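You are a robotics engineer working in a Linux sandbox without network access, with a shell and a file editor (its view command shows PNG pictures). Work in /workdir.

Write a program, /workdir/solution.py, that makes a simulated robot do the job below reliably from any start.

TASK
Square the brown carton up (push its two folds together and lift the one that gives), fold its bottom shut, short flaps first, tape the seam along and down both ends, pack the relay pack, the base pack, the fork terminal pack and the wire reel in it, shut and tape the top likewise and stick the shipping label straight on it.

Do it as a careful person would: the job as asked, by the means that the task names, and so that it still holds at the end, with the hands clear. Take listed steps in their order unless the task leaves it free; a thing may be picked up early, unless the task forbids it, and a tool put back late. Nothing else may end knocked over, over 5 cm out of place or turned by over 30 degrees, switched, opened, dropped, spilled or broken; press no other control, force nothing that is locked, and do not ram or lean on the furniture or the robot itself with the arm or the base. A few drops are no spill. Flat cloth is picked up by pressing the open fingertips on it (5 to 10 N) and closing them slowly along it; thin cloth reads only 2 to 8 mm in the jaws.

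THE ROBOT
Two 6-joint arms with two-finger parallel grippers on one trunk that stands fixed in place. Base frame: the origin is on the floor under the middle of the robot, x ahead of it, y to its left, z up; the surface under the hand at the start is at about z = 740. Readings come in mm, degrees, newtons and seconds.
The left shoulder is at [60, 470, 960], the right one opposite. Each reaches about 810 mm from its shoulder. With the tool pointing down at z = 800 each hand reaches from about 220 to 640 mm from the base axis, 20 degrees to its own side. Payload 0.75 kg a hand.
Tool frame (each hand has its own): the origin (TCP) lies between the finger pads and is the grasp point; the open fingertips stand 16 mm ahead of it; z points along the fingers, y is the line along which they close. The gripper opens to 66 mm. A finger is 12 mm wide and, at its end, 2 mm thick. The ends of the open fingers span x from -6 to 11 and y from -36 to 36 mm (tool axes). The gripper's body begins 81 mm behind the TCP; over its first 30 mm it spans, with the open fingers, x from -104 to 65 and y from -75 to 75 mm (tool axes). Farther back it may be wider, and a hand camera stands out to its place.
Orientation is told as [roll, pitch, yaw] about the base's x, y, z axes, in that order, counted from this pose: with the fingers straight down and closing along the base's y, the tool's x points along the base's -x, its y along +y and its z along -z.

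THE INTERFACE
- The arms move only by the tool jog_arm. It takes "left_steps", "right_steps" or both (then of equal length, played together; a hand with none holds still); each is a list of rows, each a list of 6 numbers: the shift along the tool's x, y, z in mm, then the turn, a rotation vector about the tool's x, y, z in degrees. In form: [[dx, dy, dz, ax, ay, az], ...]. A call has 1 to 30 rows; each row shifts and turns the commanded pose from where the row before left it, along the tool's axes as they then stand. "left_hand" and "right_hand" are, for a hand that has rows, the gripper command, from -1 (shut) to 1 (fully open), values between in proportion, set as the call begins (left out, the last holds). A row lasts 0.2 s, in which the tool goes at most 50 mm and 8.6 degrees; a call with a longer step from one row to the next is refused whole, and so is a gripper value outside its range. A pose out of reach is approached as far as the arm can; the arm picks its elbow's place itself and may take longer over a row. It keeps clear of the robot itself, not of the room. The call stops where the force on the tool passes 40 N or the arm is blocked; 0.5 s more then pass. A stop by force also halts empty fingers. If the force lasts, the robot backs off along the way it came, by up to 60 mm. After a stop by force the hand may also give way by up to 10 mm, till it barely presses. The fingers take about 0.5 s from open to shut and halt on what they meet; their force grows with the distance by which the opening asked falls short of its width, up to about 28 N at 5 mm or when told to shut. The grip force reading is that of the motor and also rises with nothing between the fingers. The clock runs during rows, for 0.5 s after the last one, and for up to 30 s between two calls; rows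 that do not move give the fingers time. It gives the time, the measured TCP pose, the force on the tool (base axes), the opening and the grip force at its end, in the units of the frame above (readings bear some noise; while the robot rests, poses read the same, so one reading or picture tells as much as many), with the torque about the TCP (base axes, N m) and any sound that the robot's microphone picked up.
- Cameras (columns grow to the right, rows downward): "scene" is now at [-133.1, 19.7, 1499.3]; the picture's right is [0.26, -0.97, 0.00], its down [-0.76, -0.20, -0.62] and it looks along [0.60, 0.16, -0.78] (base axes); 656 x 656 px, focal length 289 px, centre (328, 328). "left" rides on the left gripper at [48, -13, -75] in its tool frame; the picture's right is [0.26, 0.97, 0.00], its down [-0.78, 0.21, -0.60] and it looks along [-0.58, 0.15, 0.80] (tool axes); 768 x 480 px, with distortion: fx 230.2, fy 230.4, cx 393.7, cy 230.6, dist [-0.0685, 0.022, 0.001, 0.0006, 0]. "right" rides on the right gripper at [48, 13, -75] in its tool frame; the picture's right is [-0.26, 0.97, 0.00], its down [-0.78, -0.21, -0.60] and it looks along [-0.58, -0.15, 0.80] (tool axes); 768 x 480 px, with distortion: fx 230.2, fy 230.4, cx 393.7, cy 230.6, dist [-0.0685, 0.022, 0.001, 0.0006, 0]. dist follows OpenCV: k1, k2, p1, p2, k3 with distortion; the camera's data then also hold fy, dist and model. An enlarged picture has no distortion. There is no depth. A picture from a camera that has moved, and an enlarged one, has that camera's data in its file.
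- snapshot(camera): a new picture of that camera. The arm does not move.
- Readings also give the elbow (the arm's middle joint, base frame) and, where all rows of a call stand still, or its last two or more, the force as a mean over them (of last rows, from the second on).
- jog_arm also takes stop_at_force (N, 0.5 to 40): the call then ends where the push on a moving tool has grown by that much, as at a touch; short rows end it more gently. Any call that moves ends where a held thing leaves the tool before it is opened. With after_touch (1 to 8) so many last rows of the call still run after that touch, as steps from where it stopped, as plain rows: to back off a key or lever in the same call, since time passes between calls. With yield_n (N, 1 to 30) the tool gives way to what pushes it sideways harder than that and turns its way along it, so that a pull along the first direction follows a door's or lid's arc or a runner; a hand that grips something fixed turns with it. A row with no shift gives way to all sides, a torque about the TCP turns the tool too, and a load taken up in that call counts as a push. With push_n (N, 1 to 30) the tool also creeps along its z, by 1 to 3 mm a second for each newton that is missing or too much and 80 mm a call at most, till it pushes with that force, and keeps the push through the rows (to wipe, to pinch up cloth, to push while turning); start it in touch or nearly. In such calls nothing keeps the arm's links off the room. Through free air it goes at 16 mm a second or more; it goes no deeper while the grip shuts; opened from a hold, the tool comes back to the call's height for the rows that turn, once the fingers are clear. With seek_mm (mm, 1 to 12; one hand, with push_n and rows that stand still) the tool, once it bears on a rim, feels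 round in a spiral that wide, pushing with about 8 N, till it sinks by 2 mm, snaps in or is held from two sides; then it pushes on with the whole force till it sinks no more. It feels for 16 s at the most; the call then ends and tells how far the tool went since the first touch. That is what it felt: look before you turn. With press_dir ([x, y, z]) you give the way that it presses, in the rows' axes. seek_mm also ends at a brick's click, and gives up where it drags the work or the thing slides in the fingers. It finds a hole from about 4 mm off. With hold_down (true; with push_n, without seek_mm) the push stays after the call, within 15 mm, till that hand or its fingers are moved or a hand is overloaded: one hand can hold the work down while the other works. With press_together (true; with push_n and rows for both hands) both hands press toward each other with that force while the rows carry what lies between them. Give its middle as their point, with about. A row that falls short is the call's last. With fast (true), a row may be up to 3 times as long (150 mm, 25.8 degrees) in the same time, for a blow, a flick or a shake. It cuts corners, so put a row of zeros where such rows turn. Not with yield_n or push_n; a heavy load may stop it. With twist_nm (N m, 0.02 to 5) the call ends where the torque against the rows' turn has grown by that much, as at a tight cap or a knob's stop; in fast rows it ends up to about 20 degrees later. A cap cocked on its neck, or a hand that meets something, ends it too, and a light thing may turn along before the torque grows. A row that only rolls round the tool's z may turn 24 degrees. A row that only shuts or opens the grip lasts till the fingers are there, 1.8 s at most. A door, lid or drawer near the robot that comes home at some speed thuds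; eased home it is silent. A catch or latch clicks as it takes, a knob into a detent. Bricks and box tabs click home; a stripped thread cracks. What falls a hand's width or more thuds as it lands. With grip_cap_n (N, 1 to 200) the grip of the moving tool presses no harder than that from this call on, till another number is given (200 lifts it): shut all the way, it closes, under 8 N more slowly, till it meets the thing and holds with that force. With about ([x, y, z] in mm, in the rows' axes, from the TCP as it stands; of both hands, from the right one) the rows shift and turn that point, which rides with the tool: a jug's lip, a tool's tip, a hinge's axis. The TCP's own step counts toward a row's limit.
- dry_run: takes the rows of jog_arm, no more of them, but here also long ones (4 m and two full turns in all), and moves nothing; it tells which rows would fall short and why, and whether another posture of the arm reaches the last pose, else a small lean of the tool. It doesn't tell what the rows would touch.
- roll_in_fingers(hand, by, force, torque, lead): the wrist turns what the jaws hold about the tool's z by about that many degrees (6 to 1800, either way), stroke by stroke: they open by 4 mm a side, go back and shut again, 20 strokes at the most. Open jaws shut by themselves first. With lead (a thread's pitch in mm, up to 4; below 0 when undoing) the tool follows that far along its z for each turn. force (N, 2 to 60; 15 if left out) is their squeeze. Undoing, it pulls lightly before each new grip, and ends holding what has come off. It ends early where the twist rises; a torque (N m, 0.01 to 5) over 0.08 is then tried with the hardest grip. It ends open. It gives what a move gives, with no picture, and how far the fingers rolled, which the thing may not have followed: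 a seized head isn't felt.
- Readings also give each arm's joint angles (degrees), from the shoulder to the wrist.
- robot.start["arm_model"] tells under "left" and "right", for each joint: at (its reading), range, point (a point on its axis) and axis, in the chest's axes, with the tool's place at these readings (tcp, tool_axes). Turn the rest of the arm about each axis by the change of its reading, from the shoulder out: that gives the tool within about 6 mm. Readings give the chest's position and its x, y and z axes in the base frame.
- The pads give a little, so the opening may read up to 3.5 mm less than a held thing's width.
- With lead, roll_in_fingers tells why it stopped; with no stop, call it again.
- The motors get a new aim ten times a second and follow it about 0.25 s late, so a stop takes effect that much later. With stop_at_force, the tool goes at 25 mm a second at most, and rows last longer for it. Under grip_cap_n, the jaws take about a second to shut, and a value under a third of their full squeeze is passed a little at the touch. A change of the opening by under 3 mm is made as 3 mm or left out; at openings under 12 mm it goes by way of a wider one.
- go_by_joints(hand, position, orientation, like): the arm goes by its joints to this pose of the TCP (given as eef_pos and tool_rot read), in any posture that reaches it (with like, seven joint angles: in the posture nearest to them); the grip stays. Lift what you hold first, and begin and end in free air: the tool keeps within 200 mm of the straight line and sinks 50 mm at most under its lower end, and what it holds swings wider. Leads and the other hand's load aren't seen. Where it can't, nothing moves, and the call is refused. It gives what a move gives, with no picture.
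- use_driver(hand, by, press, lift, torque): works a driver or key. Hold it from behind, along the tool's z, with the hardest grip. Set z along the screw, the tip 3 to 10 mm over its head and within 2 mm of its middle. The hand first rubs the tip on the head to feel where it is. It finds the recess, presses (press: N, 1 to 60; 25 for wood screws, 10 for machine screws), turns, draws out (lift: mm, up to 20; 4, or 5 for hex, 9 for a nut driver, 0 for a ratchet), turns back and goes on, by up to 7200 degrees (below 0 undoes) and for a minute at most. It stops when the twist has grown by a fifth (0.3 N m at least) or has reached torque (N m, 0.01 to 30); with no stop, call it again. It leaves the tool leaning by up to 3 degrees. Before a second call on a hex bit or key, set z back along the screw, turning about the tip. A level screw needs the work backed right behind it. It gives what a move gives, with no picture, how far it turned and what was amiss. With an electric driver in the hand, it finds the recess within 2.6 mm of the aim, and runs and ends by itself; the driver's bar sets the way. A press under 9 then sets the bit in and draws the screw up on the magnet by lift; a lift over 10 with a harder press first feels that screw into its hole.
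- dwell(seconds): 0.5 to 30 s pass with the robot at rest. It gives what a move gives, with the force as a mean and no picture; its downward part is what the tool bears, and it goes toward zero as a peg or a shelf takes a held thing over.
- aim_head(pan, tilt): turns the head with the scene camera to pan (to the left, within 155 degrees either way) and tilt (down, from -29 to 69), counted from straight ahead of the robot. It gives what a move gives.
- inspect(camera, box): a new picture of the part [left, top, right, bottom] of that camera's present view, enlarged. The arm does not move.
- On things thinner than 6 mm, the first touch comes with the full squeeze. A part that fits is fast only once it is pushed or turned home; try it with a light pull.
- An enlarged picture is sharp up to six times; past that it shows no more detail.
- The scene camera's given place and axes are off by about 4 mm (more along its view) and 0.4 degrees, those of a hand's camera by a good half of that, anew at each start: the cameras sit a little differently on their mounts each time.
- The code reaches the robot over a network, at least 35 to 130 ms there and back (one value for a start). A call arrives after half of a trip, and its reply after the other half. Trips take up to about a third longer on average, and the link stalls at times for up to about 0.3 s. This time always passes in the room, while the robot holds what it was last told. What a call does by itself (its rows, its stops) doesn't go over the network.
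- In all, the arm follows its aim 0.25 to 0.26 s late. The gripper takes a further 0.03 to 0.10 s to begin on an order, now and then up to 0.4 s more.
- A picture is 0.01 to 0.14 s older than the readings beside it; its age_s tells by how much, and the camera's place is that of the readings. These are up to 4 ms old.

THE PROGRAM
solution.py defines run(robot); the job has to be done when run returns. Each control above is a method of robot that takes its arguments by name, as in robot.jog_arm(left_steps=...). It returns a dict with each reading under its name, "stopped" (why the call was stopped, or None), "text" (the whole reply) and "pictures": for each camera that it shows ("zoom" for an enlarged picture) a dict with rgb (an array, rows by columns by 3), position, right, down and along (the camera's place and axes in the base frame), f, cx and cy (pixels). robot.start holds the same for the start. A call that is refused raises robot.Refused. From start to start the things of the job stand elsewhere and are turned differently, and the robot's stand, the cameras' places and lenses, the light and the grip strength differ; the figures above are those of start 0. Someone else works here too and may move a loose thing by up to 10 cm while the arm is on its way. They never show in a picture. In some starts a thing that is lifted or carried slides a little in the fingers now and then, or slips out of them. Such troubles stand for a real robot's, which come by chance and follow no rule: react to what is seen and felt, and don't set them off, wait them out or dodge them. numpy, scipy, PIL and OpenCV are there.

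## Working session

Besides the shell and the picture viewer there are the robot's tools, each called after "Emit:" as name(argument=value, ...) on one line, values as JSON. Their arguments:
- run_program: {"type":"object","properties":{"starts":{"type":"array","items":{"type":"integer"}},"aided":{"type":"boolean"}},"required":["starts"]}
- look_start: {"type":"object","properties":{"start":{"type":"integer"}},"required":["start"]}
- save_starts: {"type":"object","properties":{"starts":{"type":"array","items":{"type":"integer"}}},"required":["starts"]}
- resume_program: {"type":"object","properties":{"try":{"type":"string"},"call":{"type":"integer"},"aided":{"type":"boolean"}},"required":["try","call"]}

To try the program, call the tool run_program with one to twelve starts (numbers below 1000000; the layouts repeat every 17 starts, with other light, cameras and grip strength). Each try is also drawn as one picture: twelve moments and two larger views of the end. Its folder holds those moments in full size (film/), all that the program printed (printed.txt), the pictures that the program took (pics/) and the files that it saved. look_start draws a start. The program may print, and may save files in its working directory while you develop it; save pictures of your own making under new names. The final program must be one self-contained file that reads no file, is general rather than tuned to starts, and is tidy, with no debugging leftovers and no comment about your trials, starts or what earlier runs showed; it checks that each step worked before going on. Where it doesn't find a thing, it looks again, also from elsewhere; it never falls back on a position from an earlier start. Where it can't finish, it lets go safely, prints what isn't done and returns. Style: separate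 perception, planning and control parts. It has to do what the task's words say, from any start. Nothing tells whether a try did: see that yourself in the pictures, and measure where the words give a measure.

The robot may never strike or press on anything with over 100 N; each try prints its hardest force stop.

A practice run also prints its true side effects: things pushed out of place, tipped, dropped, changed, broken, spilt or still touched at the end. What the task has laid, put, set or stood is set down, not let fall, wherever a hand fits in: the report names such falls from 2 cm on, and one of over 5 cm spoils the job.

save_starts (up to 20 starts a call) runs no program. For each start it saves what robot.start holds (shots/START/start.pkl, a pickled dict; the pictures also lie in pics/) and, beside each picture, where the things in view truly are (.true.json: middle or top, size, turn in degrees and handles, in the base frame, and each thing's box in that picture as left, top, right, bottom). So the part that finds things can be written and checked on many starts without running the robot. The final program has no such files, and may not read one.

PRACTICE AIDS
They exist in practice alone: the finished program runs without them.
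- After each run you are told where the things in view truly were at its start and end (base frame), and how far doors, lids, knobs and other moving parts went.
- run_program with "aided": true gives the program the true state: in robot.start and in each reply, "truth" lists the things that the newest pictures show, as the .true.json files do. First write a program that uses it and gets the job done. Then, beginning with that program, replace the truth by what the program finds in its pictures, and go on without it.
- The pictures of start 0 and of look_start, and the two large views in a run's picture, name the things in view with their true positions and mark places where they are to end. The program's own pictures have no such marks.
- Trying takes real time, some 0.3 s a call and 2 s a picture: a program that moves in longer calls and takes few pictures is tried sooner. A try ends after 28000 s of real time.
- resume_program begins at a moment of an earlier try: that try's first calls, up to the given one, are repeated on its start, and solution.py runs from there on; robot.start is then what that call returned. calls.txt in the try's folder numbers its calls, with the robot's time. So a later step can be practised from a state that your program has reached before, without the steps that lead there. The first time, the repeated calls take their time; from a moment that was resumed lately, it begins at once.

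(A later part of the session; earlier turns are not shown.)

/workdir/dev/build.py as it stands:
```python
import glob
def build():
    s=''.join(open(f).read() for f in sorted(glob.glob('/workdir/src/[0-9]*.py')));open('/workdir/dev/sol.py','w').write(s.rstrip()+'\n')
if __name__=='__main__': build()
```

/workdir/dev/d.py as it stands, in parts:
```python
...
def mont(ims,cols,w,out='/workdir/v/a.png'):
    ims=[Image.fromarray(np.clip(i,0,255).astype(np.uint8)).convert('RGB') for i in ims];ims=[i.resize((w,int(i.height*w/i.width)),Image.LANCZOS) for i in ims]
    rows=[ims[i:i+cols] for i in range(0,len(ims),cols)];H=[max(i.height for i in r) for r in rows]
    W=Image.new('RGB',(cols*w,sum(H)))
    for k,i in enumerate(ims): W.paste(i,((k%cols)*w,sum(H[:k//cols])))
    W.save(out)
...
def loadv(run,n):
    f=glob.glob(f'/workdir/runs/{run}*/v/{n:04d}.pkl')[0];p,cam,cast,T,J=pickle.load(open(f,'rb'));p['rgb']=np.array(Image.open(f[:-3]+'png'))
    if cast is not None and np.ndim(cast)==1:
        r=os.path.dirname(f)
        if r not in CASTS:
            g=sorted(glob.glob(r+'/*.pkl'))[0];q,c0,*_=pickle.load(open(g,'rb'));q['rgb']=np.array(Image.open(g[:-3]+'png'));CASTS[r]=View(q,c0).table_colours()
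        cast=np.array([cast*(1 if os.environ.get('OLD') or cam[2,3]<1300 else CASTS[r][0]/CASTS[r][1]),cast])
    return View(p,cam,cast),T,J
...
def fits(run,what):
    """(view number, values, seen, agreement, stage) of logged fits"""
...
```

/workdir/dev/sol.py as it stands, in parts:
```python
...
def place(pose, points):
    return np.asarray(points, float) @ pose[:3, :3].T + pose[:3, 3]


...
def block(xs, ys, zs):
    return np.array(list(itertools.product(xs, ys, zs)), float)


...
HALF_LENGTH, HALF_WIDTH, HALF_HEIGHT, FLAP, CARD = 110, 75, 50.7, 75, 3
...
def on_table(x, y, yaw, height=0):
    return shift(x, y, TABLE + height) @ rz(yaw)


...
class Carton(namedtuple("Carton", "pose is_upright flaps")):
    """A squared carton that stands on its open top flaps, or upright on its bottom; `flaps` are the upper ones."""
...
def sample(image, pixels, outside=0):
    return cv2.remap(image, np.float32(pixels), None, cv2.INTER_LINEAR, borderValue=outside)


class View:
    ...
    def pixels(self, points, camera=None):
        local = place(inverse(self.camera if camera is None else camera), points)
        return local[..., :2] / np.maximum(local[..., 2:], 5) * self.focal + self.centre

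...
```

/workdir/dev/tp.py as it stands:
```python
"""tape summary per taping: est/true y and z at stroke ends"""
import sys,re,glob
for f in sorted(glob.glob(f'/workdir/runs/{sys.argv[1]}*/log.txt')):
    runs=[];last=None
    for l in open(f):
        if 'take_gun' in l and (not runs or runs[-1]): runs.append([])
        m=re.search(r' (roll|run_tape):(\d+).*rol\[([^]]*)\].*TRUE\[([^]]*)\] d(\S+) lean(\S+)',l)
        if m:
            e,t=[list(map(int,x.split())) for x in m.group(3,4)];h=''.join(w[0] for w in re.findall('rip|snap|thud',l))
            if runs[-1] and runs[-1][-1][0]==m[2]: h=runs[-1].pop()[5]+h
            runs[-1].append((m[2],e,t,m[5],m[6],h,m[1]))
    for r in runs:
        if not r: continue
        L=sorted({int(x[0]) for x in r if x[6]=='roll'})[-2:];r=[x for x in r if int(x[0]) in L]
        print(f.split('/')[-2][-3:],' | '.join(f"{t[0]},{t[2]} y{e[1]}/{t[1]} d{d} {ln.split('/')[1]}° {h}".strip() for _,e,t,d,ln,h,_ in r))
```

Emit:
run_program(starts=[138,141,143,151,174,161,142,111,130,150,155,152], aided=true)

```text
start 138: the program ran to its end; ended at 1339 s after 571 calls; force stops 0; side effects: none; picture: runs/109_start138/film.png
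truly, at the start (base frame, mm): relay pack middle [348.0, -65.0, 759.0], turned -176.0 degrees; brown carton inside top [405.0, -225.0, 818.0], turned -90.0 degrees; base pack middle [324.0, 39.0, 757.0], turned 8.0 degrees; fork terminal pack middle [480.0, 166.0, 755.0], turned 121.0 degrees; wire reel middle [430.0, 78.0, 758.0], turned 77.0 degrees; shipping label middle [580.0, 10.0, 815.0], turned -90.0 degrees; brown carton back wall middle [450.0, -375.0, 751.0], turned to 178.0 degrees (shut 90.0, open 0.0); brown carton back bottom flap middle [361.0, -375.0, 751.0], turned to 0.0 degrees (shut 90.0, open 0.0); brown carton front bottom flap middle [361.0, -225.0, 742.0], turned to 0.0 degrees (shut 90.0, open 0.0); brown carton left wall middle [450.0, -190.0, 748.0], turned to 2.0 degrees (shut 90.0, open 0.0); brown carton left bottom flap middle [365.0, -190.0, 748.0], turned to 0.0 degrees (shut 90.0, open 0.0); brown carton back top flap middle [539.0, -375.0, 751.0], turned to 0.0 degrees (shut 90.0, open 0.0); brown carton front top flap middle [539.0, -225.0, 742.0], turned to 0.0 degrees (shut 90.0, open 0.0); brown carton left top flap middle [535.0, -190.0, 748.0], turned to 0.0 degrees (shut 90.0, open 0.0); red tape gun middle [479.0, -616.0, 769.0], turned 10.0 degrees; label feeder middle [606.0, 10.0, 777.0], turned -90.0 degrees
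truly, at the end (base frame, mm): brown carton middle [353.0, -114.0, 792.0], turned 162.0 degrees; fork terminal pack middle [380.0, -19.0, 796.0], turned -20.0 degrees; wire reel middle [374.0, -82.0, 806.0], turned -17.0 degrees; shipping label middle [385.0, -16.0, 845.0], turned -109.0 degrees; red tape gun middle [473.0, -619.0, 769.0], turned 9.0 degrees
truly, parts that move: brown carton back wall turns from 90 (shut) to 0 (open) degrees: 178 at the start, 45 to 178 on the way, 91.6 at the end; brown carton back bottom flap turns from 90 (shut) to 0 (open) degrees: 0 at the start, -1.4 to 90.7 on the way, 90 at the end; brown carton front bottom flap turns from 90 (shut) to 0 (open) degrees: 0 at the start, -1.3 to 90.8 on the way, 90 at the end; brown carton left wall turns from 90 (shut) to 0 (open) degrees: 2 at the start, 2 to 135 on the way, 88.4 at the end; brown carton left bottom flap turns from 90 (shut) to 0 (open) degrees: 0 at the start, 0 to 149.3 on the way, 89.7 at the end; brown carton back top flap turns from 90 (shut) to 0 (open) degrees: 0 at the start, -72.3 to 90.3 on the way, 90.3 at the end; brown carton front top flap turns from 90 (shut) to 0 (open) degrees: 0 at the start, -72.7 to 90.3 on the way, 90.2 at the end; brown carton left top flap turns from 90 (shut) to 0 (open) degrees: 0 at the start, 0 to 139 on the way, 90 at the end
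setback 112 something slipped from the fingers make_room:1999 move:1687 follow:1657
DONE
0:0, 1:80,92,104,116,127,140, 2:146,154,165, 3:166,194, 4:195,207, 5:208,228, 6:229,243, 7:244, 8:260,318, 9:321, 10:334,354, 11:355,371, 12:373,389, 13:391,406, 14:408,426, 15:436,452, 16:453,466, 17:467, 18:482,540, 19:543, 20:560, end 571 2012s

start 141: the program ran to its end; ended at 1561 s after 684 calls; force stops 0; side effects: none; picture: runs/109_start141/film.png
truly, at the start (base frame, mm): brown carton middle [371.0, -149.0, 742.0], turned -62.0 degrees; relay pack middle [320.0, 43.0, 759.0], turned -92.0 degrees; brown carton inside top [331.0, -170.0, 818.0], turned -62.0 degrees; base pack middle [367.0, 136.0, 757.0], turned 168.0 degrees; fork terminal pack middle [442.0, 239.0, 755.0], turned 129.0 degrees; wire reel middle [551.0, 165.0, 758.0], turned -110.0 degrees; shipping label middle [545.0, 12.0, 815.0], turned -111.0 degrees; brown carton left wall middle [355.0, -118.0, 748.0], turned to 2.0 degrees (shut 90.0, open 0.0); brown carton left bottom flap middle [279.0, -158.0, 748.0], turned to 0.0 degrees (shut 90.0, open 0.0); brown carton front bottom flap middle [292.0, -190.0, 742.0], turned to 0.0 degrees (shut 90.0, open 0.0); brown carton left top flap middle [430.0, -79.0, 748.0], turned to 0.0 degrees (shut 90.0, open 0.0); brown carton front top flap middle [450.0, -108.0, 742.0], turned to 0.0 degrees (shut 90.0, open 0.0); brown carton back wall middle [440.0, -282.0, 751.0], turned to 178.0 degrees (shut 90.0, open 0.0); brown carton back bottom flap middle [361.0, -323.0, 751.0], turned to 0.0 degrees (shut 90.0, open 0.0); label feeder middle [569.0, 3.0, 777.0], turned -111.0 degrees; brown carton back top flap middle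 [519.0, -241.0, 751.0], turned to 0.0 degrees (shut 90.0, open 0.0)
truly, at the end (base frame, mm): brown carton middle [304.0, -140.0, 792.0], turned 160.0 degrees; base pack middle [370.0, -85.0, 765.0], turned -21.0 degrees; fork terminal pack middle [345.0, -40.0, 797.0], turned -20.0 degrees; wire reel middle [317.0, -101.0, 800.0], turned 141.0 degrees; shipping label middle [338.0, -39.0, 845.0], turned -111.0 degrees; red tape gun middle [416.0, -620.0, 769.0], turned 8.0 degrees
truly, parts that move: brown carton left wall turns from 90 (shut) to 0 (open) degrees: 2 at the start, 2 to 135 on the way, 89.4 at the end; brown carton left bottom flap turns from 90 (shut) to 0 (open) degrees: 0 at the start, 0 to 148 on the way, 89.7 at the end; brown carton front bottom flap turns from 90 (shut) to 0 (open) degrees: 0 at the start, -1.4 to 90.4 on the way, 90 at the end; brown carton left top flap turns from 90 (shut) to 0 (open) degrees: 0 at the start, -1.2 to 138.9 on the way, 90 at the end; brown carton front top flap turns from 90 (shut) to 0 (open) degrees: 0 at the start, -73.2 to 90.3 on the way, 90.3 at the end; brown carton back wall turns from 90 (shut) to 0 (open) degrees: 178 at the start, 45 to 178 on the way, 90.6 at the end; brown carton back bottom flap turns from 90 (shut) to 0 (open) degrees: 0 at the start, -1.5 to 90.4 on the way, 90 at the end; brown carton back top flap turns from 90 (shut) to 0 (open) degrees: 0 at the start, -72.7 to 90.3 on the way, 90.3 at the end
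DONE
0:0, 1:82,93,106,119,131, 2:137,148, 3:149,177, 4:178,190, 5:191,212, 6:213,226, 7:227, 8:243,299,365,429, 9:432, 10:446,466, 11:467,484, 12:486,503, 13:505,522, 14:530,546, 15:548,564, 16:565,578, 17:579, 18:595,651, 19:654, 20:673, end 684 2504s

start 143: the program ran to its end; ended at 1323 s after 561 calls; force stops 0; side effects: none; picture: runs/109_start143/film.png
truly, at the start (base frame, mm): brown carton middle [325.0, -124.0, 742.0], turned -88.0 degrees; relay pack middle [383.0, 140.0, 759.0], turned 131.0 degrees; brown carton inside top [280.0, -126.0, 818.0], turned -88.0 degrees; base pack middle [336.0, 267.0, 757.0], turned 167.0 degrees; fork terminal pack middle [437.0, 27.0, 755.0], turned 140.0 degrees; wire reel middle [543.0, 228.0, 758.0], turned 165.0 degrees; shipping label middle [563.0, 89.0, 815.0], turned -82.0 degrees; brown carton front top flap middle [414.0, -121.0, 742.0], turned to 0.0 degrees (shut 90.0, open 0.0); brown carton left top flap middle [408.0, -86.0, 748.0], turned to 0.0 degrees (shut 90.0, open 0.0); brown carton left wall middle [324.0, -89.0, 748.0], turned to 2.0 degrees (shut 90.0, open 0.0); brown carton back top flap middle [419.0, -271.0, 751.0], turned to 0.0 degrees (shut 90.0, open 0.0); brown carton back wall middle [331.0, -274.0, 751.0], turned to 178.0 degrees (shut 90.0, open 0.0); brown carton left bottom flap middle [239.0, -92.0, 748.0], turned to 0.0 degrees (shut 90.0, open 0.0); brown carton front bottom flap middle [236.0, -128.0, 742.0], turned to 0.0 degrees (shut 90.0, open 0.0); brown carton back bottom flap middle [242.0, -277.0, 751.0], turned to 0.0 degrees (shut 90.0, open 0.0); label feeder middle [588.0, 92.0, 777.0], turned -82.0 degrees
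truly, at the end (base frame, mm): brown carton middle [307.0, -132.0, 792.0], turned 160.0 degrees; relay pack middle [307.0, -48.0, 765.0], turned -18.0 degrees; base pack middle [374.0, -72.0, 765.0], turned -19.0 degrees; fork terminal pack middle [348.0, -26.0, 797.0], turned -19.0 degrees; wire reel middle [319.0, -90.0, 800.0], turned 59.0 degrees; shipping label middle [343.0, -27.0, 845.0], turned -109.0 degrees; red tape gun middle [436.0, -513.0, 769.0], turned -7.0 degrees
truly, parts that move: brown carton front top flap turns from 90 (shut) to 0 (open) degrees: 0 at the start, -72.4 to 90.4 on the way, 90.3 at the end; brown carton left top flap turns from 90 (shut) to 0 (open) degrees: 0 at the start, -0.7 to 138.8 on the way, 90 at the end; brown carton left wall turns from 90 (shut) to 0 (open) degrees: 2 at the start, 2 to 135 on the way, 89.2 at the end; brown carton back top flap turns from 90 (shut) to 0 (open) degrees: 0 at the start, -73.3 to 90.4 on the way, 90.3 at the end; brown carton back wall turns from 90 (shut) to 0 (open) degrees: 178 at the start, 45 to 178 on the way, 90.8 at the end; brown carton left bottom flap turns from 90 (shut) to 0 (open) degrees: 0 at the start, 0 to 147.5 on the way, 89.7 at the end; brown carton front bottom flap turns from 90 (shut) to 0 (open) degrees: 0 at the start, -0.9 to 90.3 on the way, 90 at the end; brown carton back bottom flap turns from 90 (shut) to 0 (open) degrees: 0 at the start, -1.9 to 90.3 on the way, 90 at the end
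DONE
0:0, 1:82,94,109,120,135, 2:141,151, 3:152,178, 4:179,191, 5:192,213, 6:214,227, 7:228, 8:245,299, 9:302, 10:315,335, 11:336,356, 12:358,373, 13:375,393, 14:401,421, 15:423,439, 16:440,453, 17:454, 18:470,528, 19:531, 20:550, end 561 2006s

start 151: the program ran to its end; ended at 1664 s after 721 calls; force stops 0; side effects: none; picture: runs/109_start151/film.png
truly, at the start (base frame, mm): brown carton middle [400.0, -175.0, 742.0], turned -90.0 degrees; relay pack middle [312.0, 54.0, 759.0], turned 12.0 degrees; brown carton inside top [355.0, -175.0, 818.0], turned -90.0 degrees; base pack middle [346.0, 180.0, 757.0], turned -156.0 degrees; fork terminal pack middle [425.0, 30.0, 755.0], turned -93.0 degrees; wire reel middle [434.0, 217.0, 758.0], turned -106.0 degrees; shipping label middle [530.0, 60.0, 815.0], turned -90.0 degrees; label feeder middle [556.0, 60.0, 777.0], turned -90.0 degrees; brown carton left bottom flap middle [315.0, -140.0, 748.0], turned to 0.0 degrees (shut 90.0, open 0.0); brown carton front bottom flap middle [311.0, -175.0, 742.0], turned to 0.0 degrees (shut 90.0, open 0.0); brown carton left wall middle [400.0, -140.0, 748.0], turned to 2.0 degrees (shut 90.0, open 0.0); brown carton left top flap middle [485.0, -140.0, 748.0], turned to 0.0 degrees (shut 90.0, open 0.0); brown carton back bottom flap middle [311.0, -325.0, 751.0], turned to 0.0 degrees (shut 90.0, open 0.0); brown carton front top flap middle [489.0, -175.0, 742.0], turned to 0.0 degrees (shut 90.0, open 0.0); brown carton back wall middle [400.0, -325.0, 751.0], turned to 178.0 degrees (shut 90.0, open 0.0); brown carton back top flap middle [489.0, -325.0, 751.0], turned to 0.0 degrees (shut 90.0, open 0.0)
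truly, at the end (base frame, mm): brown carton middle [335.0, -155.0, 866.0], turned -10.0 degrees; relay pack middle [280.0, 119.0, 759.0], turned 92.0 degrees; brown carton inside top [349.0, -80.0, 911.0], turned -10.0 degrees; base pack middle [346.0, 180.0, 757.0], turned -156.0 degrees; fork terminal pack middle [420.0, 119.0, 755.0], turned -90.0 degrees; wire reel middle [434.0, 217.0, 758.0], turned -106.0 degrees; shipping label middle [530.0, 60.0, 815.0], turned -90.0 degrees; red tape gun middle [424.0, -567.0, 769.0], turned 10.0 degrees; brown carton front bottom flap middle [342.0, -118.0, 917.0], turned to 90.3 degrees (shut 90.0, open 0.0)
truly, parts that move: brown carton left bottom flap turns from 90 (shut) to 0 (open) degrees: 0 at the start, 0 to 144.3 on the way, 90 at the end; brown carton front bottom flap turns from 90 (shut) to 0 (open) degrees: 0 at the start, -0.4 to 90.4 on the way, 90.3 at the end; brown carton left wall turns from 90 (shut) to 0 (open) degrees: 2 at the start, 2 to 135 on the way, 88.7 at the end; brown carton left top flap turns from 90 (shut) to 0 (open) degrees: 0 at the start, 0 to 0 on the way, -0 at the end; brown carton back bottom flap turns from 90 (shut) to 0 (open) degrees: 0 at the start, -1.7 to 90.4 on the way, 90.3 at the end; brown carton front top flap turns from 90 (shut) to 0 (open) degrees: 0 at the start, -0.9 to 4.4 on the way, 0.6 at the end; brown carton back wall turns from 90 (shut) to 0 (open) degrees: 178 at the start, 45 to 178 on the way, 91.3 at the end; brown carton back top flap turns from 90 (shut) to 0 (open) degrees: 0 at the start, -0.9 to 2.2 on the way, 0.4 at the end
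GAVE UP taping the bottom it did not come out right
0:0, 1:82,96,109, 2:115,125, 3:126,155, 4:156,167, 5:168,188, 6:189,202, 7:203, 8:219,278,342,404,464,525,592,655, end 721 2673s

start 174: the program ran to its end; ended at 1408 s after 624 calls; force stops 0; side effects: none; picture: runs/109_start174/film.png
truly, at the start (base frame, mm): brown carton middle [414.0, -238.0, 742.0], turned -99.0 degrees; relay pack middle [636.0, -118.0, 759.0], turned 175.0 degrees; brown carton inside top [370.0, -230.0, 818.0], turned -99.0 degrees; base pack middle [348.0, 24.0, 757.0], turned -43.0 degrees; fork terminal pack middle [461.0, -66.0, 755.0], turned -109.0 degrees; wire reel middle [461.0, 164.0, 758.0], turned -27.0 degrees; shipping label middle [587.0, 10.0, 815.0], turned -91.0 degrees; brown carton front bottom flap middle [326.0, -223.0, 742.0], turned to 0.0 degrees (shut 90.0, open 0.0); brown carton left bottom flap middle [336.0, -189.0, 748.0], turned to 0.0 degrees (shut 90.0, open 0.0); brown carton back bottom flap middle [301.0, -371.0, 751.0], turned to 0.0 degrees (shut 90.0, open 0.0); brown carton left wall middle [419.0, -203.0, 748.0], turned to 2.0 degrees (shut 90.0, open 0.0); brown carton back wall middle [389.0, -385.0, 751.0], turned to 178.0 degrees (shut 90.0, open 0.0); brown carton left top flap middle [503.0, -217.0, 748.0], turned to 0.0 degrees (shut 90.0, open 0.0); brown carton front top flap middle [501.0, -252.0, 742.0], turned to 0.0 degrees (shut 90.0, open 0.0); brown carton back top flap middle [477.0, -400.0, 751.0], turned to 0.0 degrees (shut 90.0, open 0.0); label feeder middle [613.0, 10.0, 777.0], turned -91.0 degrees
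truly, at the end (base frame, mm): brown carton middle [349.0, -133.0, 792.0], turned 160.0 degrees; relay pack middle [345.0, -61.0, 765.0], turned 160.0 degrees; fork terminal pack middle [384.0, -37.0, 796.0], turned 161.0 degrees; wire reel middle [377.0, -94.0, 805.0], turned -20.0 degrees; shipping label middle [381.0, -33.0, 845.0], turned -110.0 degrees
truly, parts that move: brown carton front bottom flap turns from 90 (shut) to 0 (open) degrees: 0 at the start, -1.4 to 90.4 on the way, 90 at the end; brown carton left bottom flap turns from 90 (shut) to 0 (open) degrees: 0 at the start, 0 to 145.7 on the way, 89.7 at the end; brown carton back bottom flap turns from 90 (shut) to 0 (open) degrees: 0 at the start, -1.4 to 90.4 on the way, 90 at the end; brown carton left wall turns from 90 (shut) to 0 (open) degrees: 2 at the start, 2 to 135 on the way, 89.2 at the end; brown carton back wall turns from 90 (shut) to 0 (open) degrees: 178 at the start, 45 to 178 on the way, 90.8 at the end; brown carton left top flap turns from 90 (shut) to 0 (open) degrees: 0 at the start, -1.6 to 138.9 on the way, 90 at the end; brown carton front top flap turns from 90 (shut) to 0 (open) degrees: 0 at the start, -71.7 to 90.4 on the way, 90.3 at the end; brown carton back top flap turns from 90 (shut) to 0 (open) degrees: 0 at the start, -72.6 to 90.3 on the way, 90.3 at the end
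setback 86 the wire reel is not between the fingers make_room:1998 take_item:1984 take:1756
DONE
0:0, 1:80,90,104,116,131,147,160,172,187, 2:193,200,211, 3:212,238, 4:239,252, 5:253,273, 6:274,287, 7:288, 8:303,360, 9:363, 10:377,397, 11:398,417, 12:419,435, 13:437,456, 14:458,476, 15:486,502, 16:503,516, 17:517, 18:533,589, 19:592, 20:613, end 624 2114s

start 161: the program ran to its end; ended at 1415 s after 617 calls; force stops 0; side effects: none; picture: runs/109_start161/film.png
truly, at the start (base frame, mm): relay pack middle [367.0, -64.0, 759.0], turned -46.0 degrees; brown carton inside top [442.0, -309.0, 818.0], turned -61.0 degrees; base pack middle [334.0, 59.0, 757.0], turned 152.0 degrees; fork terminal pack middle [491.0, -82.0, 755.0], turned -110.0 degrees; wire reel middle [426.0, 81.0, 758.0], turned -173.0 degrees; shipping label middle [606.0, -61.0, 815.0], turned -92.0 degrees; brown carton back bottom flap middle [475.0, -462.0, 751.0], turned to 0.0 degrees (shut 90.0, open 0.0); brown carton front bottom flap middle [403.0, -331.0, 742.0], turned to 0.0 degrees (shut 90.0, open 0.0); brown carton left bottom flap middle [390.0, -298.0, 748.0], turned to 0.0 degrees (shut 90.0, open 0.0); brown carton back wall middle [553.0, -419.0, 751.0], turned to 178.0 degrees (shut 90.0, open 0.0); brown carton left wall middle [464.0, -257.0, 748.0], turned to 2.0 degrees (shut 90.0, open 0.0); red tape gun middle [510.0, -655.0, 769.0], turned 13.0 degrees; brown carton back top flap middle [631.0, -376.0, 751.0], turned to -0.0 degrees (shut 90.0, open 0.0); brown carton left top flap middle [539.0, -216.0, 748.0], turned to 0.0 degrees (shut 90.0, open 0.0)
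truly, at the end (base frame, mm): brown carton middle [338.0, -162.0, 792.0], turned 155.0 degrees; brown carton inside top [370.0, -93.0, 748.0], turned 155.0 degrees; fork terminal pack middle [384.0, -67.0, 797.0], turned -24.0 degrees; wire reel middle [350.0, -125.0, 800.0], turned 75.0 degrees; shipping label middle [382.0, -65.0, 845.0], turned -114.0 degrees; red tape gun middle [503.0, -655.0, 769.0], turned 12.0 degrees
truly, parts that move: brown carton back bottom flap turns from 90 (shut) to 0 (open) degrees: 0 at the start, -1.4 to 90.3 on the way, 90 at the end; brown carton front bottom flap turns from 90 (shut) to 0 (open) degrees: 0 at the start, -1.4 to 90.3 on the way, 90 at the end; brown carton left bottom flap turns from 90 (shut) to 0 (open) degrees: 0 at the start, 0 to 143.2 on the way, 89.7 at the end; brown carton back wall turns from 90 (shut) to 0 (open) degrees: 178 at the start, 45 to 178 on the way, 90.7 at the end; brown carton left wall turns from 90 (shut) to 0 (open) degrees: 2 at the start, 2 to 135 on the way, 89.3 at the end; brown carton back top flap turns from 90 (shut) to 0 (open) degrees: -0 at the start, -72.1 to 90.3 on the way, 90.3 at the end; brown carton left top flap turns from 90 (shut) to 0 (open) degrees: 0 at the start, -1.3 to 138.9 on the way, 90 at the end; brown carton front top flap turns from 90 (shut) to 0 (open) degrees: 0 at the start, -72.7 to 90.3 on the way, 90.2 at the end
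setback 114 the relay pack is not between the fingers make_room:1998 take_item:1984 take:1756
setback 438 something slipped from the fingers pack:2310 move:1687 follow:1657
DONE
0:0, 1:80,92,105,118,131,144,157,170, 2:176,184,191,202, 3:203,230, 4:231,242, 5:243,263, 6:264,278, 7:279, 8:295,353, 9:356, 10:370,390, 11:391,410, 12:412,428, 13:430,442,462, 14:464,480, 15:482,498, 16:499,512, 17:513, 18:528,583, 19:586, 20:606, end 617 2115s

start 142: the program ran to its end; ended at 1336 s after 563 calls; force stops 0; side effects: none; picture: runs/109_start142/film.png
truly, at the start (base frame, mm): relay pack middle [360.0, 25.0, 759.0], turned 49.0 degrees; brown carton inside top [458.0, -202.0, 818.0], turned -120.0 degrees; base pack middle [394.0, 216.0, 757.0], turned 76.0 degrees; fork terminal pack middle [479.0, 27.0, 755.0], turned 42.0 degrees; wire reel middle [345.0, -131.0, 758.0], turned 85.0 degrees; shipping label middle [596.0, 54.0, 815.0], turned -84.0 degrees; brown carton front bottom flap middle [420.0, -180.0, 742.0], turned to 0.0 degrees (shut 90.0, open 0.0); brown carton left bottom flap middle [440.0, -152.0, 748.0], turned to 0.0 degrees (shut 90.0, open 0.0); brown carton back bottom flap middle [345.0, -311.0, 751.0], turned to 0.0 degrees (shut 90.0, open 0.0); brown carton left wall middle [514.0, -194.0, 748.0], turned to 2.0 degrees (shut 90.0, open 0.0); brown carton back wall middle [422.0, -355.0, 751.0], turned to 178.0 degrees (shut 90.0, open 0.0); brown carton left top flap middle [588.0, -236.0, 748.0], turned to 0.0 degrees (shut 90.0, open 0.0); brown carton front top flap middle [574.0, -268.0, 742.0], turned to 0.0 degrees (shut 90.0, open 0.0); brown carton back top flap middle [500.0, -399.0, 751.0], turned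 to 0.0 degrees (shut 90.0, open 0.0); label feeder middle [622.0, 56.0, 777.0], turned -84.0 degrees
truly, at the end (base frame, mm): brown carton middle [352.0, -135.0, 792.0], turned 161.0 degrees; relay pack middle [349.0, -56.0, 765.0], turned -18.0 degrees; base pack middle [416.0, -79.0, 765.0], turned -20.0 degrees; fork terminal pack middle [387.0, -31.0, 796.0], turned -18.0 degrees; shipping label middle [385.0, -34.0, 845.0], turned -109.0 degrees; red tape gun middle [542.0, -595.0, 769.0], turned -11.0 degrees
truly, parts that move: brown carton front bottom flap turns from 90 (shut) to 0 (open) degrees: 0 at the start, -1.3 to 90.4 on the way, 90 at the end; brown carton left bottom flap turns from 90 (shut) to 0 (open) degrees: 0 at the start, 0 to 145.3 on the way, 89.7 at the end; brown carton back bottom flap turns from 90 (shut) to 0 (open) degrees: 0 at the start, -1.3 to 90.4 on the way, 90 at the end; brown carton left wall turns from 90 (shut) to 0 (open) degrees: 2 at the start, 2 to 135 on the way, 89.4 at the end; brown carton back wall turns from 90 (shut) to 0 (open) degrees: 178 at the start, 45 to 178 on the way, 90.6 at the end; brown carton left top flap turns from 90 (shut) to 0 (open) degrees: 0 at the start, -1.2 to 138.8 on the way, 90 at the end; brown carton front top flap turns from 90 (shut) to 0 (open) degrees: 0 at the start, -72.8 to 90.3 on the way, 90.2 at the end; brown carton back top flap turns from 90 (shut) to 0 (open) degrees: 0 at the start, -73.5 to 90.3 on the way, 90.3 at the end
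setback 111 the relay pack was moved make_room:1998 take_item:1982
DONE
0:0, 1:80,92,106,115,126,141, 2:147,154,161,172, 3:173,198, 4:199,211, 5:212,232, 6:233,246, 7:247, 8:263,321, 9:324, 10:339,359, 11:360,376, 12:378,394, 13:396,411, 14:413,429, 15:431,447, 16:448,462, 17:463, 18:478,530, 19:533, 20:552, end 563 1999s

start 111: the program ran to its end; ended at 1322 s after 567 calls; force stops 0; side effects: none; picture: runs/109_start111/film.png
truly, at the start (base frame, mm): brown carton middle [319.0, -131.0, 742.0], turned -85.0 degrees; relay pack middle [319.0, 125.0, 759.0], turned 112.0 degrees; brown carton inside top [275.0, -135.0, 818.0], turned -85.0 degrees; base pack middle [349.0, 268.0, 757.0], turned -25.0 degrees; fork terminal pack middle [437.0, 69.0, 755.0], turned -109.0 degrees; wire reel middle [583.0, -3.0, 758.0], turned -156.0 degrees; shipping label middle [556.0, 141.0, 815.0], turned -88.0 degrees; label feeder middle [582.0, 142.0, 777.0], turned -88.0 degrees; brown carton back wall middle [333.0, -280.0, 751.0], turned to 178.0 degrees (shut 90.0, open 0.0); brown carton back top flap middle [422.0, -271.0, 751.0], turned to 0.0 degrees (shut 90.0, open 0.0); brown carton back bottom flap middle [245.0, -288.0, 751.0], turned to 0.0 degrees (shut 90.0, open 0.0); brown carton front top flap middle [407.0, -122.0, 742.0], turned to 0.0 degrees (shut 90.0, open 0.0); brown carton left wall middle [316.0, -96.0, 748.0], turned to 2.0 degrees (shut 90.0, open 0.0); brown carton left top flap middle [400.0, -88.0, 748.0], turned to 0.0 degrees (shut 90.0, open 0.0); brown carton front bottom flap middle [231.0, -139.0, 742.0], turned to 0.0 degrees (shut 90.0, open 0.0); brown carton left bottom flap middle [231.0, -104.0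, 748.0], turned to 0.0 degrees (shut 90.0, open 0.0)
truly, at the end (base frame, mm): brown carton middle [307.0, -131.0, 792.0], turned 161.0 degrees; base pack middle [367.0, -80.0, 765.0], turned 160.0 degrees; fork terminal pack middle [339.0, -34.0, 796.0], turned 162.0 degrees; wire reel middle [316.0, -95.0, 800.0], turned 128.0 degrees; shipping label middle [341.0, -33.0, 845.0], turned -109.0 degrees; red tape gun middle [430.0, -569.0, 769.0], turned 25.0 degrees
truly, parts that move: brown carton back wall turns from 90 (shut) to 0 (open) degrees: 178 at the start, 45 to 178 on the way, 90.5 at the end; brown carton back top flap turns from 90 (shut) to 0 (open) degrees: 0 at the start, -74.4 to 90.4 on the way, 90.3 at the end; brown carton back bottom flap turns from 90 (shut) to 0 (open) degrees: 0 at the start, -1.5 to 90.4 on the way, 90 at the end; brown carton front top flap turns from 90 (shut) to 0 (open) degrees: 0 at the start, -74.3 to 90.4 on the way, 90.3 at the end; brown carton left wall turns from 90 (shut) to 0 (open) degrees: 2 at the start, 2 to 135 on the way, 89.5 at the end; brown carton left top flap turns from 90 (shut) to 0 (open) degrees: 0 at the start, -0.4 to 138.6 on the way, 90.2 at the end; brown carton front bottom flap turns from 90 (shut) to 0 (open) degrees: 0 at the start, -1.3 to 90.5 on the way, 90 at the end; brown carton left bottom flap turns from 90 (shut) to 0 (open) degrees: 0 at the start, 0 to 148.1 on the way, 89.7 at the end
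DONE
0:0, 1:82,94,105,117,135,150, 2:156,167, 3:168,196, 4:197,209, 5:210,230, 6:231,245, 7:246, 8:263,317, 9:320, 10:333,354, 11:355,372, 12:374,393, 13:395,413, 14:415,433, 15:435,451, 16:452,466, 17:467, 18:483,535, 19:538, 20:555, end 566 2008s

start 130: the program ran to its end; ended at 1311 s after 568 calls; force stops 0; side effects: none; picture: runs/109_start130/film.png
truly, at the start (base frame, mm): brown carton middle [383.0, -163.0, 742.0], turned -88.0 degrees; relay pack middle [385.0, 180.0, 759.0], turned -170.0 degrees; brown carton inside top [338.0, -165.0, 818.0], turned -88.0 degrees; base pack middle [305.0, 193.0, 757.0], turned -1.0 degrees; fork terminal pack middle [342.0, 51.0, 755.0], turned -112.0 degrees; wire reel middle [492.0, 17.0, 758.0], turned 99.0 degrees; shipping label middle [509.0, 136.0, 815.0], turned -75.0 degrees; brown carton left bottom flap middle [297.0, -131.0, 748.0], turned to 0.0 degrees (shut 90.0, open 0.0); brown carton front bottom flap middle [294.0, -166.0, 742.0], turned to 0.0 degrees (shut 90.0, open 0.0); brown carton left wall middle [382.0, -128.0, 748.0], turned to 2.0 degrees (shut 90.0, open 0.0); brown carton back bottom flap middle [298.0, -316.0, 751.0], turned to 0.0 degrees (shut 90.0, open 0.0); brown carton left top flap middle [467.0, -126.0, 748.0], turned to 0.0 degrees (shut 90.0, open 0.0); label feeder middle [534.0, 143.0, 777.0], turned -75.0 degrees; brown carton front top flap middle [472.0, -161.0, 742.0], turned to 0.0 degrees (shut 90.0, open 0.0); brown carton back wall middle [387.0, -313.0, 751.0], turned to 178.0 degrees (shut 90.0, open 0.0); brown carton back top flap middle [476.0, -310.0, 751.0], turned to 0.0 degrees (shut 90.0, open 0.0)
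truly, at the end (base frame, mm): brown carton middle [305.0, -133.0, 792.0], turned 160.0 degrees; relay pack middle [304.0, -55.0, 765.0], turned 163.0 degrees; base pack middle [373.0, -77.0, 764.0], turned 160.0 degrees; wire reel middle [317.0, -99.0, 800.0], turned 23.0 degrees; shipping label middle [340.0, -30.0, 845.0], turned -110.0 degrees; red tape gun middle [519.0, -608.0, 769.0], turned 13.0 degrees
truly, parts that move: brown carton left bottom flap turns from 90 (shut) to 0 (open) degrees: 0 at the start, 0 to 146.7 on the way, 89.7 at the end; brown carton front bottom flap turns from 90 (shut) to 0 (open) degrees: 0 at the start, -1.5 to 90.4 on the way, 90 at the end; brown carton left wall turns from 90 (shut) to 0 (open) degrees: 2 at the start, 2 to 135 on the way, 89.2 at the end; brown carton back bottom flap turns from 90 (shut) to 0 (open) degrees: 0 at the start, -1.4 to 90.3 on the way, 90 at the end; brown carton left top flap turns from 90 (shut) to 0 (open) degrees: 0 at the start, -1.4 to 138.9 on the way, 90 at the end; brown carton front top flap turns from 90 (shut) to 0 (open) degrees: 0 at the start, -72.7 to 90.4 on the way, 90.3 at the end; brown carton back wall turns from 90 (shut) to 0 (open) degrees: 178 at the start, 45 to 178 on the way, 90.8 at the end; brown carton back top flap turns from 90 (shut) to 0 (open) degrees: 0 at the start, -73.4 to 90.4 on the way, 90.3 at the end
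setback 339 something slipped from the fingers pack:2310 move:1687 follow:1657
setback 351 something slipped from the fingers pack:2310 move:1687 follow:1657
DONE
0:0, 1:82,94,106,118,129, 2:135,145, 3:146,172, 4:173,185, 5:186,207, 6:208,222, 7:223, 8:238,295, 9:298, 10:310,330, 11:331,343,355,372, 12:374,389, 13:391,406, 14:414,430, 15:432,448, 16:449,462, 17:463, 18:478,533, 19:536, 20:557, end 568 1998s

start 150: the program ran to its end; ended at 1325 s after 571 calls; force stops 0; side effects: none; picture: runs/109_start150/film.png
truly, at the start (base frame, mm): brown carton middle [362.0, -291.0, 742.0], turned -64.0 degrees; relay pack middle [309.0, -97.0, 759.0], turned 89.0 degrees; brown carton inside top [322.0, -311.0, 818.0], turned -64.0 degrees; base pack middle [318.0, 149.0, 757.0], turned 12.0 degrees; fork terminal pack middle [416.0, -7.0, 755.0], turned 121.0 degrees; wire reel middle [526.0, 81.0, 758.0], turned -66.0 degrees; shipping label middle [573.0, -49.0, 815.0], turned -95.0 degrees; brown carton back wall middle [428.0, -426.0, 751.0], turned to 178.0 degrees (shut 90.0, open 0.0); brown carton left wall middle [347.0, -260.0, 748.0], turned to 2.0 degrees (shut 90.0, open 0.0); brown carton back top flap middle [508.0, -387.0, 751.0], turned to 0.0 degrees (shut 90.0, open 0.0); brown carton front top flap middle [442.0, -252.0, 742.0], turned to 0.0 degrees (shut 90.0, open 0.0); brown carton left top flap middle [423.0, -223.0, 748.0], turned to 0.0 degrees (shut 90.0, open 0.0); brown carton back bottom flap middle [348.0, -465.0, 751.0], turned to 0.0 degrees (shut 90.0, open 0.0); brown carton front bottom flap middle [282.0, -330.0, 742.0], turned to 0.0 degrees (shut 90.0, open 0.0); brown carton left bottom flap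 middle [271.0, -297.0, 748.0], turned to 0.0 degrees (shut 90.0, open 0.0); label feeder middle [599.0, -51.0, 777.0], turned -95.0 degrees
truly, at the end (base frame, mm): brown carton middle [304.0, -149.0, 792.0], turned 155.0 degrees; base pack middle [371.0, -103.0, 765.0], turned -25.0 degrees; fork terminal pack middle [348.0, -56.0, 796.0], turned -24.0 degrees; wire reel middle [316.0, -113.0, 800.0], turned -177.0 degrees; shipping label middle [348.0, -52.0, 845.0], turned -114.0 degrees; red tape gun middle [456.0, -706.0, 769.0], turned 30.0 degrees
truly, parts that move: brown carton back wall turns from 90 (shut) to 0 (open) degrees: 178 at the start, 45 to 178 on the way, 90.7 at the end; brown carton left wall turns from 90 (shut) to 0 (open) degrees: 2 at the start, 2 to 135 on the way, 89.3 at the end; brown carton back top flap turns from 90 (shut) to 0 (open) degrees: 0 at the start, -72.7 to 90.3 on the way, 90.3 at the end; brown carton front top flap turns from 90 (shut) to 0 (open) degrees: 0 at the start, -72.2 to 90.4 on the way, 90.3 at the end; brown carton left top flap turns from 90 (shut) to 0 (open) degrees: 0 at the start, -0.8 to 138.8 on the way, 90 at the end; brown carton back bottom flap turns from 90 (shut) to 0 (open) degrees: 0 at the start, 0 to 90.3 on the way, 90 at the end; brown carton front bottom flap turns from 90 (shut) to 0 (open) degrees: 0 at the start, 0 to 90.4 on the way, 90 at the end; brown carton left bottom flap turns from 90 (shut) to 0 (open) degrees: 0 at the start, 0 to 145.2 on the way, 89.7 at the end
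setback 371 something slipped from the fingers pack:2310 move:1687 follow:1657
DONE
0:0, 1:80,91,104,118,134, 2:140,147,159, 3:160,185, 4:186,198, 5:199,220, 6:221,235, 7:236, 8:252,306, 9:309, 10:324,344, 11:345,360, 12:362,375,394, 13:396,411, 14:413,430, 15:432,448, 16:449,463, 17:464, 18:481,539, 19:542, 20:560, end 571 2071s

start 155: the program ran to its end; ended at 1302 s after 574 calls; force stops 0; side effects: none; picture: runs/109_start155/film.png
truly, at the start (base frame, mm): brown carton middle [450.0, -225.0, 742.0], turned -90.0 degrees; relay pack middle [348.0, -65.0, 759.0], turned -176.0 degrees; brown carton inside top [405.0, -225.0, 818.0], turned -90.0 degrees; base pack middle [324.0, 39.0, 757.0], turned 8.0 degrees; fork terminal pack middle [480.0, 166.0, 755.0], turned 121.0 degrees; wire reel middle [430.0, 78.0, 758.0], turned 77.0 degrees; shipping label middle [580.0, 10.0, 815.0], turned -90.0 degrees; brown carton back bottom flap middle [361.0, -375.0, 751.0], turned to 0.0 degrees (shut 90.0, open 0.0); brown carton back wall middle [450.0, -375.0, 751.0], turned to 178.0 degrees (shut 90.0, open 0.0); brown carton back top flap middle [539.0, -375.0, 751.0], turned to 0.0 degrees (shut 90.0, open 0.0); brown carton front bottom flap middle [361.0, -225.0, 742.0], turned to 0.0 degrees (shut 90.0, open 0.0); brown carton left bottom flap middle [365.0, -190.0, 748.0], turned to 0.0 degrees (shut 90.0, open 0.0); brown carton left wall middle [450.0, -190.0, 748.0], turned to 2.0 degrees (shut 90.0, open 0.0); brown carton front top flap middle [539.0, -225.0, 742.0], turned to 0.0 degrees (shut 90.0, open 0.0); brown carton left top flap middle [535.0, -190.0, 748.0], turned to 0.0 degrees (shut 90.0, open 0.0); red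 tape gun middle [479.0, -616.0, 769.0], turned 10.0 degrees
truly, at the end (base frame, mm): brown carton middle [337.0, -139.0, 792.0], turned 162.0 degrees; fork terminal pack middle [366.0, -46.0, 796.0], turned -19.0 degrees; wire reel middle [363.0, -100.0, 806.0], turned -18.0 degrees; shipping label middle [369.0, -41.0, 845.0], turned -108.0 degrees; red tape gun middle [475.0, -619.0, 769.0], turned 10.0 degrees
truly, parts that move: brown carton back bottom flap turns from 90 (shut) to 0 (open) degrees: 0 at the start, -1.4 to 90.7 on the way, 90 at the end; brown carton back wall turns from 90 (shut) to 0 (open) degrees: 178 at the start, 45 to 178 on the way, 90.2 at the end; brown carton back top flap turns from 90 (shut) to 0 (open) degrees: 0 at the start, -73.5 to 90.5 on the way, 90.4 at the end; brown carton front bottom flap turns from 90 (shut) to 0 (open) degrees: 0 at the start, -1.3 to 90.7 on the way, 90 at the end; brown carton left bottom flap turns from 90 (shut) to 0 (open) degrees: 0 at the start, 0 to 148.9 on the way, 89.7 at the end; brown carton left wall turns from 90 (shut) to 0 (open) degrees: 2 at the start, 2 to 135 on the way, 89.8 at the end; brown carton front top flap turns from 90 (shut) to 0 (open) degrees: 0 at the start, -72.5 to 90.5 on the way, 90.4 at the end; brown carton left top flap turns from 90 (shut) to 0 (open) degrees: 0 at the start, 0 to 138.7 on the way, 91.3 at the end
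setback 126 the relay pack is not between the fingers make_room:1998 take_item:1984 take:1756
DONE
0:0, 1:80,93,106,119,130,141, 2:147,155,166, 3:167,193, 4:194,205, 5:206,226, 6:227,241, 7:242, 8:258,314, 9:317, 10:330,350, 11:351,369, 12:371,389, 13:391,408, 14:410,426, 15:436,452, 16:453,466, 17:467, 18:483,539, 19:542, 20:563, end 574 1993s

start 152: the program ran to its end; ended at 1411 s after 601 calls; force stops 0; side effects: none; picture: runs/109_start152/film.png
truly, at the start (base frame, mm): brown carton middle [352.0, -179.0, 742.0], turned -93.0 degrees; relay pack middle [304.0, 82.0, 759.0], turned -95.0 degrees; brown carton inside top [308.0, -177.0, 818.0], turned -93.0 degrees; base pack middle [403.0, 233.0, 757.0], turned 103.0 degrees; fork terminal pack middle [414.0, 15.0, 755.0], turned 156.0 degrees; wire reel middle [525.0, 138.0, 758.0], turned -33.0 degrees; shipping label middle [514.0, 19.0, 815.0], turned -89.0 degrees; brown carton back top flap middle [433.0, -334.0, 751.0], turned to 0.0 degrees (shut 90.0, open 0.0); brown carton back wall middle [345.0, -329.0, 751.0], turned to 178.0 degrees (shut 90.0, open 0.0); brown carton front top flap middle [441.0, -184.0, 742.0], turned to 0.0 degrees (shut 90.0, open 0.0); brown carton left top flap middle [439.0, -149.0, 748.0], turned to 0.0 degrees (shut 90.0, open 0.0); brown carton left wall middle [354.0, -144.0, 748.0], turned to 2.0 degrees (shut 90.0, open 0.0); brown carton back bottom flap middle [256.0, -325.0, 751.0], turned to 0.0 degrees (shut 90.0, open 0.0); label feeder middle [540.0, 19.0, 777.0], turned -89.0 degrees; brown carton front bottom flap middle [264.0, -175.0, 742.0], turned to 0.0 degrees (shut 90.0, open 0.0); brown carton left bottom flap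 middle [269.0, -140.0, 748.0], turned to 0.0 degrees (shut 90.0, open 0.0)
truly, at the end (base frame, mm): brown carton middle [310.0, -156.0, 792.0], turned 161.0 degrees; base pack middle [376.0, -107.0, 764.0], turned -15.0 degrees; wire reel middle [333.0, -120.0, 806.0], turned 163.0 degrees; shipping label middle [345.0, -54.0, 845.0], turned -107.0 degrees; red tape gun middle [428.0, -536.0, 769.0], turned 17.0 degrees
truly, parts that move: brown carton back top flap turns from 90 (shut) to 0 (open) degrees: 0 at the start, -72.4 to 90.4 on the way, 90.3 at the end; brown carton back wall turns from 90 (shut) to 0 (open) degrees: 178 at the start, 45 to 178 on the way, 90.4 at the end; brown carton front top flap turns from 90 (shut) to 0 (open) degrees: 0 at the start, -73.5 to 90.4 on the way, 90.3 at the end; brown carton left top flap turns from 90 (shut) to 0 (open) degrees: 0 at the start, -1.2 to 138.8 on the way, 90.2 at the end; brown carton left wall turns from 90 (shut) to 0 (open) degrees: 2 at the start, 2 to 135 on the way, 89.5 at the end; brown carton back bottom flap turns from 90 (shut) to 0 (open) degrees: 0 at the start, -1.4 to 90.4 on the way, 90 at the end; brown carton front bottom flap turns from 90 (shut) to 0 (open) degrees: 0 at the start, -1.4 to 90.6 on the way, 90 at the end; brown carton left bottom flap turns from 90 (shut) to 0 (open) degrees: 0 at the start, 0 to 145.5 on the way, 89.7 at the end
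setback 263 something slipped from the fingers tape:2181 take_gun:2212 move:1687
DONE
0:0, 1:82,93,108,121,132,143, 2:149,160, 3:161,186, 4:187,199, 5:200,220, 6:221,234, 7:235, 8:250,271,347, 9:350, 10:362,382, 11:383,398, 12:400,417, 13:419,434, 14:436,455, 15:465,481, 16:482,496, 17:497, 18:512,566, 19:569, 20:589, end 600 2153s
```

```bash
cd /workdir/dev; cat > t1.py <<'E'
from d import *
ims=[]
for run,n in (('109_start151',279),('109_start151',343),('109_start141',300),('109_start141',366),('109_start141',430),('109_start143',300)):
    v,T,J=loadv(run,n);val=[f for f in fits(run,'carton') if f[0]==n][0][1];c=Carton(on_table(*val[:3]),False,tuple(val[4:]))
    im=v.rgb.copy()
    def yel(x,ys,z):
        px=v.pixels(place(c.rim, block((x,), ys, (z,))))
        for p in px: im[int(p[1]),int(p[0])]=(0,255,0)
        red,_,blue=np.median(sample(v.rgb,px[None])[0],0);return math.log((red+3)/(blue+3))
    P=[(x, CARD / 2) for x in range(-102, 103, 12)] + [(-HALF_LENGTH - CARD, z) for z in (-12, -24, -36)]
    print(run,n,[int(100*(yel(x, range(-14, 15), z) - yel(x, np.r_[-55:-36, 36:55], z))) for x,z in P]);ims.append(im)
mont(ims,3,520)
E
python3 t1.py; python3 tp.py 109_start151 | cut -c1-220; python3 tp.py 109_start141 | cut -c1-220
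```

```text
109_start151 279 [68, 68, 67, 66, 64, 65, 61, 65, 62, 61, 60, 61, 61, 61, 62, 61, 59, 62, 96, 92, 92]
109_start151 343 [69, 67, 66, 64, 63, 62, 62, 62, 61, 61, 60, 61, 60, 60, 60, 61, 62, 59, 92, 90, 87]
109_start141 300 [62, 63, 61, 62, 60, 58, 58, 58, 58, 59, 59, 55, 57, 56, 57, 57, 57, 59, 80, 78, 77]
109_start141 366 [63, 62, 61, 61, 59, 61, 58, 59, 58, 58, 57, 56, 58, 56, 56, 57, 57, 59, 84, 81, 77]
109_start141 430 [63, 62, 64, 61, 61, 60, 58, 62, 57, 58, 55, 58, 56, 58, 56, 56, 57, 56, 84, 80, 78]
109_start143 300 [63, 62, 59, 58, 58, 59, 58, 57, 55, 57, 54, 55, 55, 53, 55, 53, 54, 52, 88, 86, 84]
151 130,-44 y-1/0 d7 -1° | 133,35 y-1/-1 d1 -1° r | 103,15 y3/1 d5 -1° sr | 72,15 y1/2 d7 -0° r | 71,14 y2/3 d7 -0° | -94,14 y1/3 d8 -1° rrrrr | -123,-21 y2/-2 d-3 -2° r | -140,36 y4/2 d-4 -1° r
151 129,-44 y0/3 d7 -1° | 134,34 y-3/-3 d1 -0° r | 104,14 y6/5 d4 -1° sr | 75,15 y3/5 d7 -1° rr | 74,13 y5/6 d6 -1° | -90,14 y3/4 d9 -1° rrrrr | -117,-23 y2/1 d-3 -1° r | -137,34 y4/5 d-5 -0° r
151 130,-42 y7/11 d7 -0° r | 136,35 y3/7 d2 1° r | 104,15 y7/9 d6 0° sr | 73,13 y4/7 d7 -0° r | 73,14 y6/5 d8 -1° r | -89,15 y4/-2 d11 -3° rrrrr | -124,-24 y6/-4 d-4 -3° r | -141,30 y8/-3 d-6 -3° r
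151 130,-44 y-6/-2 d7 1° r | 135,36 y-8/-5 d1 1° | 106,15 y-2/1 d5 1° sr | 74,13 y-4/-1 d6 1° r | 73,14 y-1/1 d7 1° | -91,15 y-2/-3 d9 -1° rrrrr | -122,-19 y-2/-7 d-3 -1° r | -139,34 y1/-2 d-5 0° r
151 130,-46 y7/13 d7 0° r | 134,32 y5/7 d1 0° | 106,14 y12/13 d5 -0° sr | 74,14 y10/12 d7 -0° r | 74,14 y12/10 d7 -1° | -91,15 y8/3 d10 -3° rrrrr | -124,-24 y11/1 d-5 -3° r | -141,32 y14/6 d-6 -2° r
151 129,-44 y-10/-8 d7 -0° | 134,32 y-11/-13 d1 -0° r | 105,14 y-4/-6 d5 -1° sr | 75,14 y-5/-4 d8 -0° r | 74,14 y-4/-4 d8 -0° | -89,15 y-5/-8 d10 -1° rs | -110,-14 y-10/-10 d1 -0° r | -126,50 y-7/-9 d1 0° r
151 131,-44 y-2/2 d7 -0° r | 132,35 y-4/-4 d1 -0° | 106,14 y2/0 d5 -1° sr | 75,13 y-1/1 d6 -1° r | 74,14 y3/2 d7 -1° | -90,14 y0/0 d9 -2° rrrr | -121,-23 y3/0 d-4 -2° r | -140,32 y4/4 d-6 -1° r
151 130,-41 y1/6 d7 0° | 132,40 y-3/-2 d1 0° r | 104,16 y5/1 d5 -1° sr | 73,15 y1/1 d6 -0° r | 73,14 y3/4 d7 -0° | -92,16 y2/1 d9 -1° rrrrr | -123,-21 y3/-3 d-5 -2° r | -141,34 y4/1 d-6 -1° r
141 130,-42 y-1/1 d8 1° | 128,36 y-2/-3 d1 1° r | 93,16 y3/0 d3 -1° sr | 63,15 y0/1 d6 -0° r | 63,15 y2/2 d6 -0° | -103,14 y-1/-2 d7 -0° rrrrr | -123,-23 y1/-3 d-6 -2° r | -153,28 y3/-1 d-9 0° r
141 130,-39 y-1/3 d8 0° r | 135,38 y-4/-7 d1 0° r | 95,13 y4/1 d3 -1° sr | 68,14 y2/1 d6 -1° r | 68,14 y3/0 d6 -2° | -100,14 y2/-2 d8 -3° rrrrr | -121,-22 y2/-1 d-5 -2° | -148,31 y5/0 d-7 -1° r
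141 130,-39 y6/7 d8 0° r | 129,37 y2/-1 d1 1° r | 95,14 y10/7 d4 -1° r | 66,13 y6/7 d6 -1° r | 66,14 y8/5 d7 -2° | -103,15 y6/1 d9 -3° rrrrr | -123,-23 y4/-4 d-5 -4° r | -150,32 y8/4 d-8 -1° r
141 128,-40 y1/2 d8 -0° | 135,35 y-1/0 d2 0° rr | 94,16 y0/1 d4 -0° r | 62,15 y-2/2 d6 -0° r | 62,15 y-1/1 d6 -1° | -104,16 y-2/1 d8 -1° rrrrr | -125,-9 y1/3 d0 -0° r | -139,56 y3/6 d1 -0° r
```

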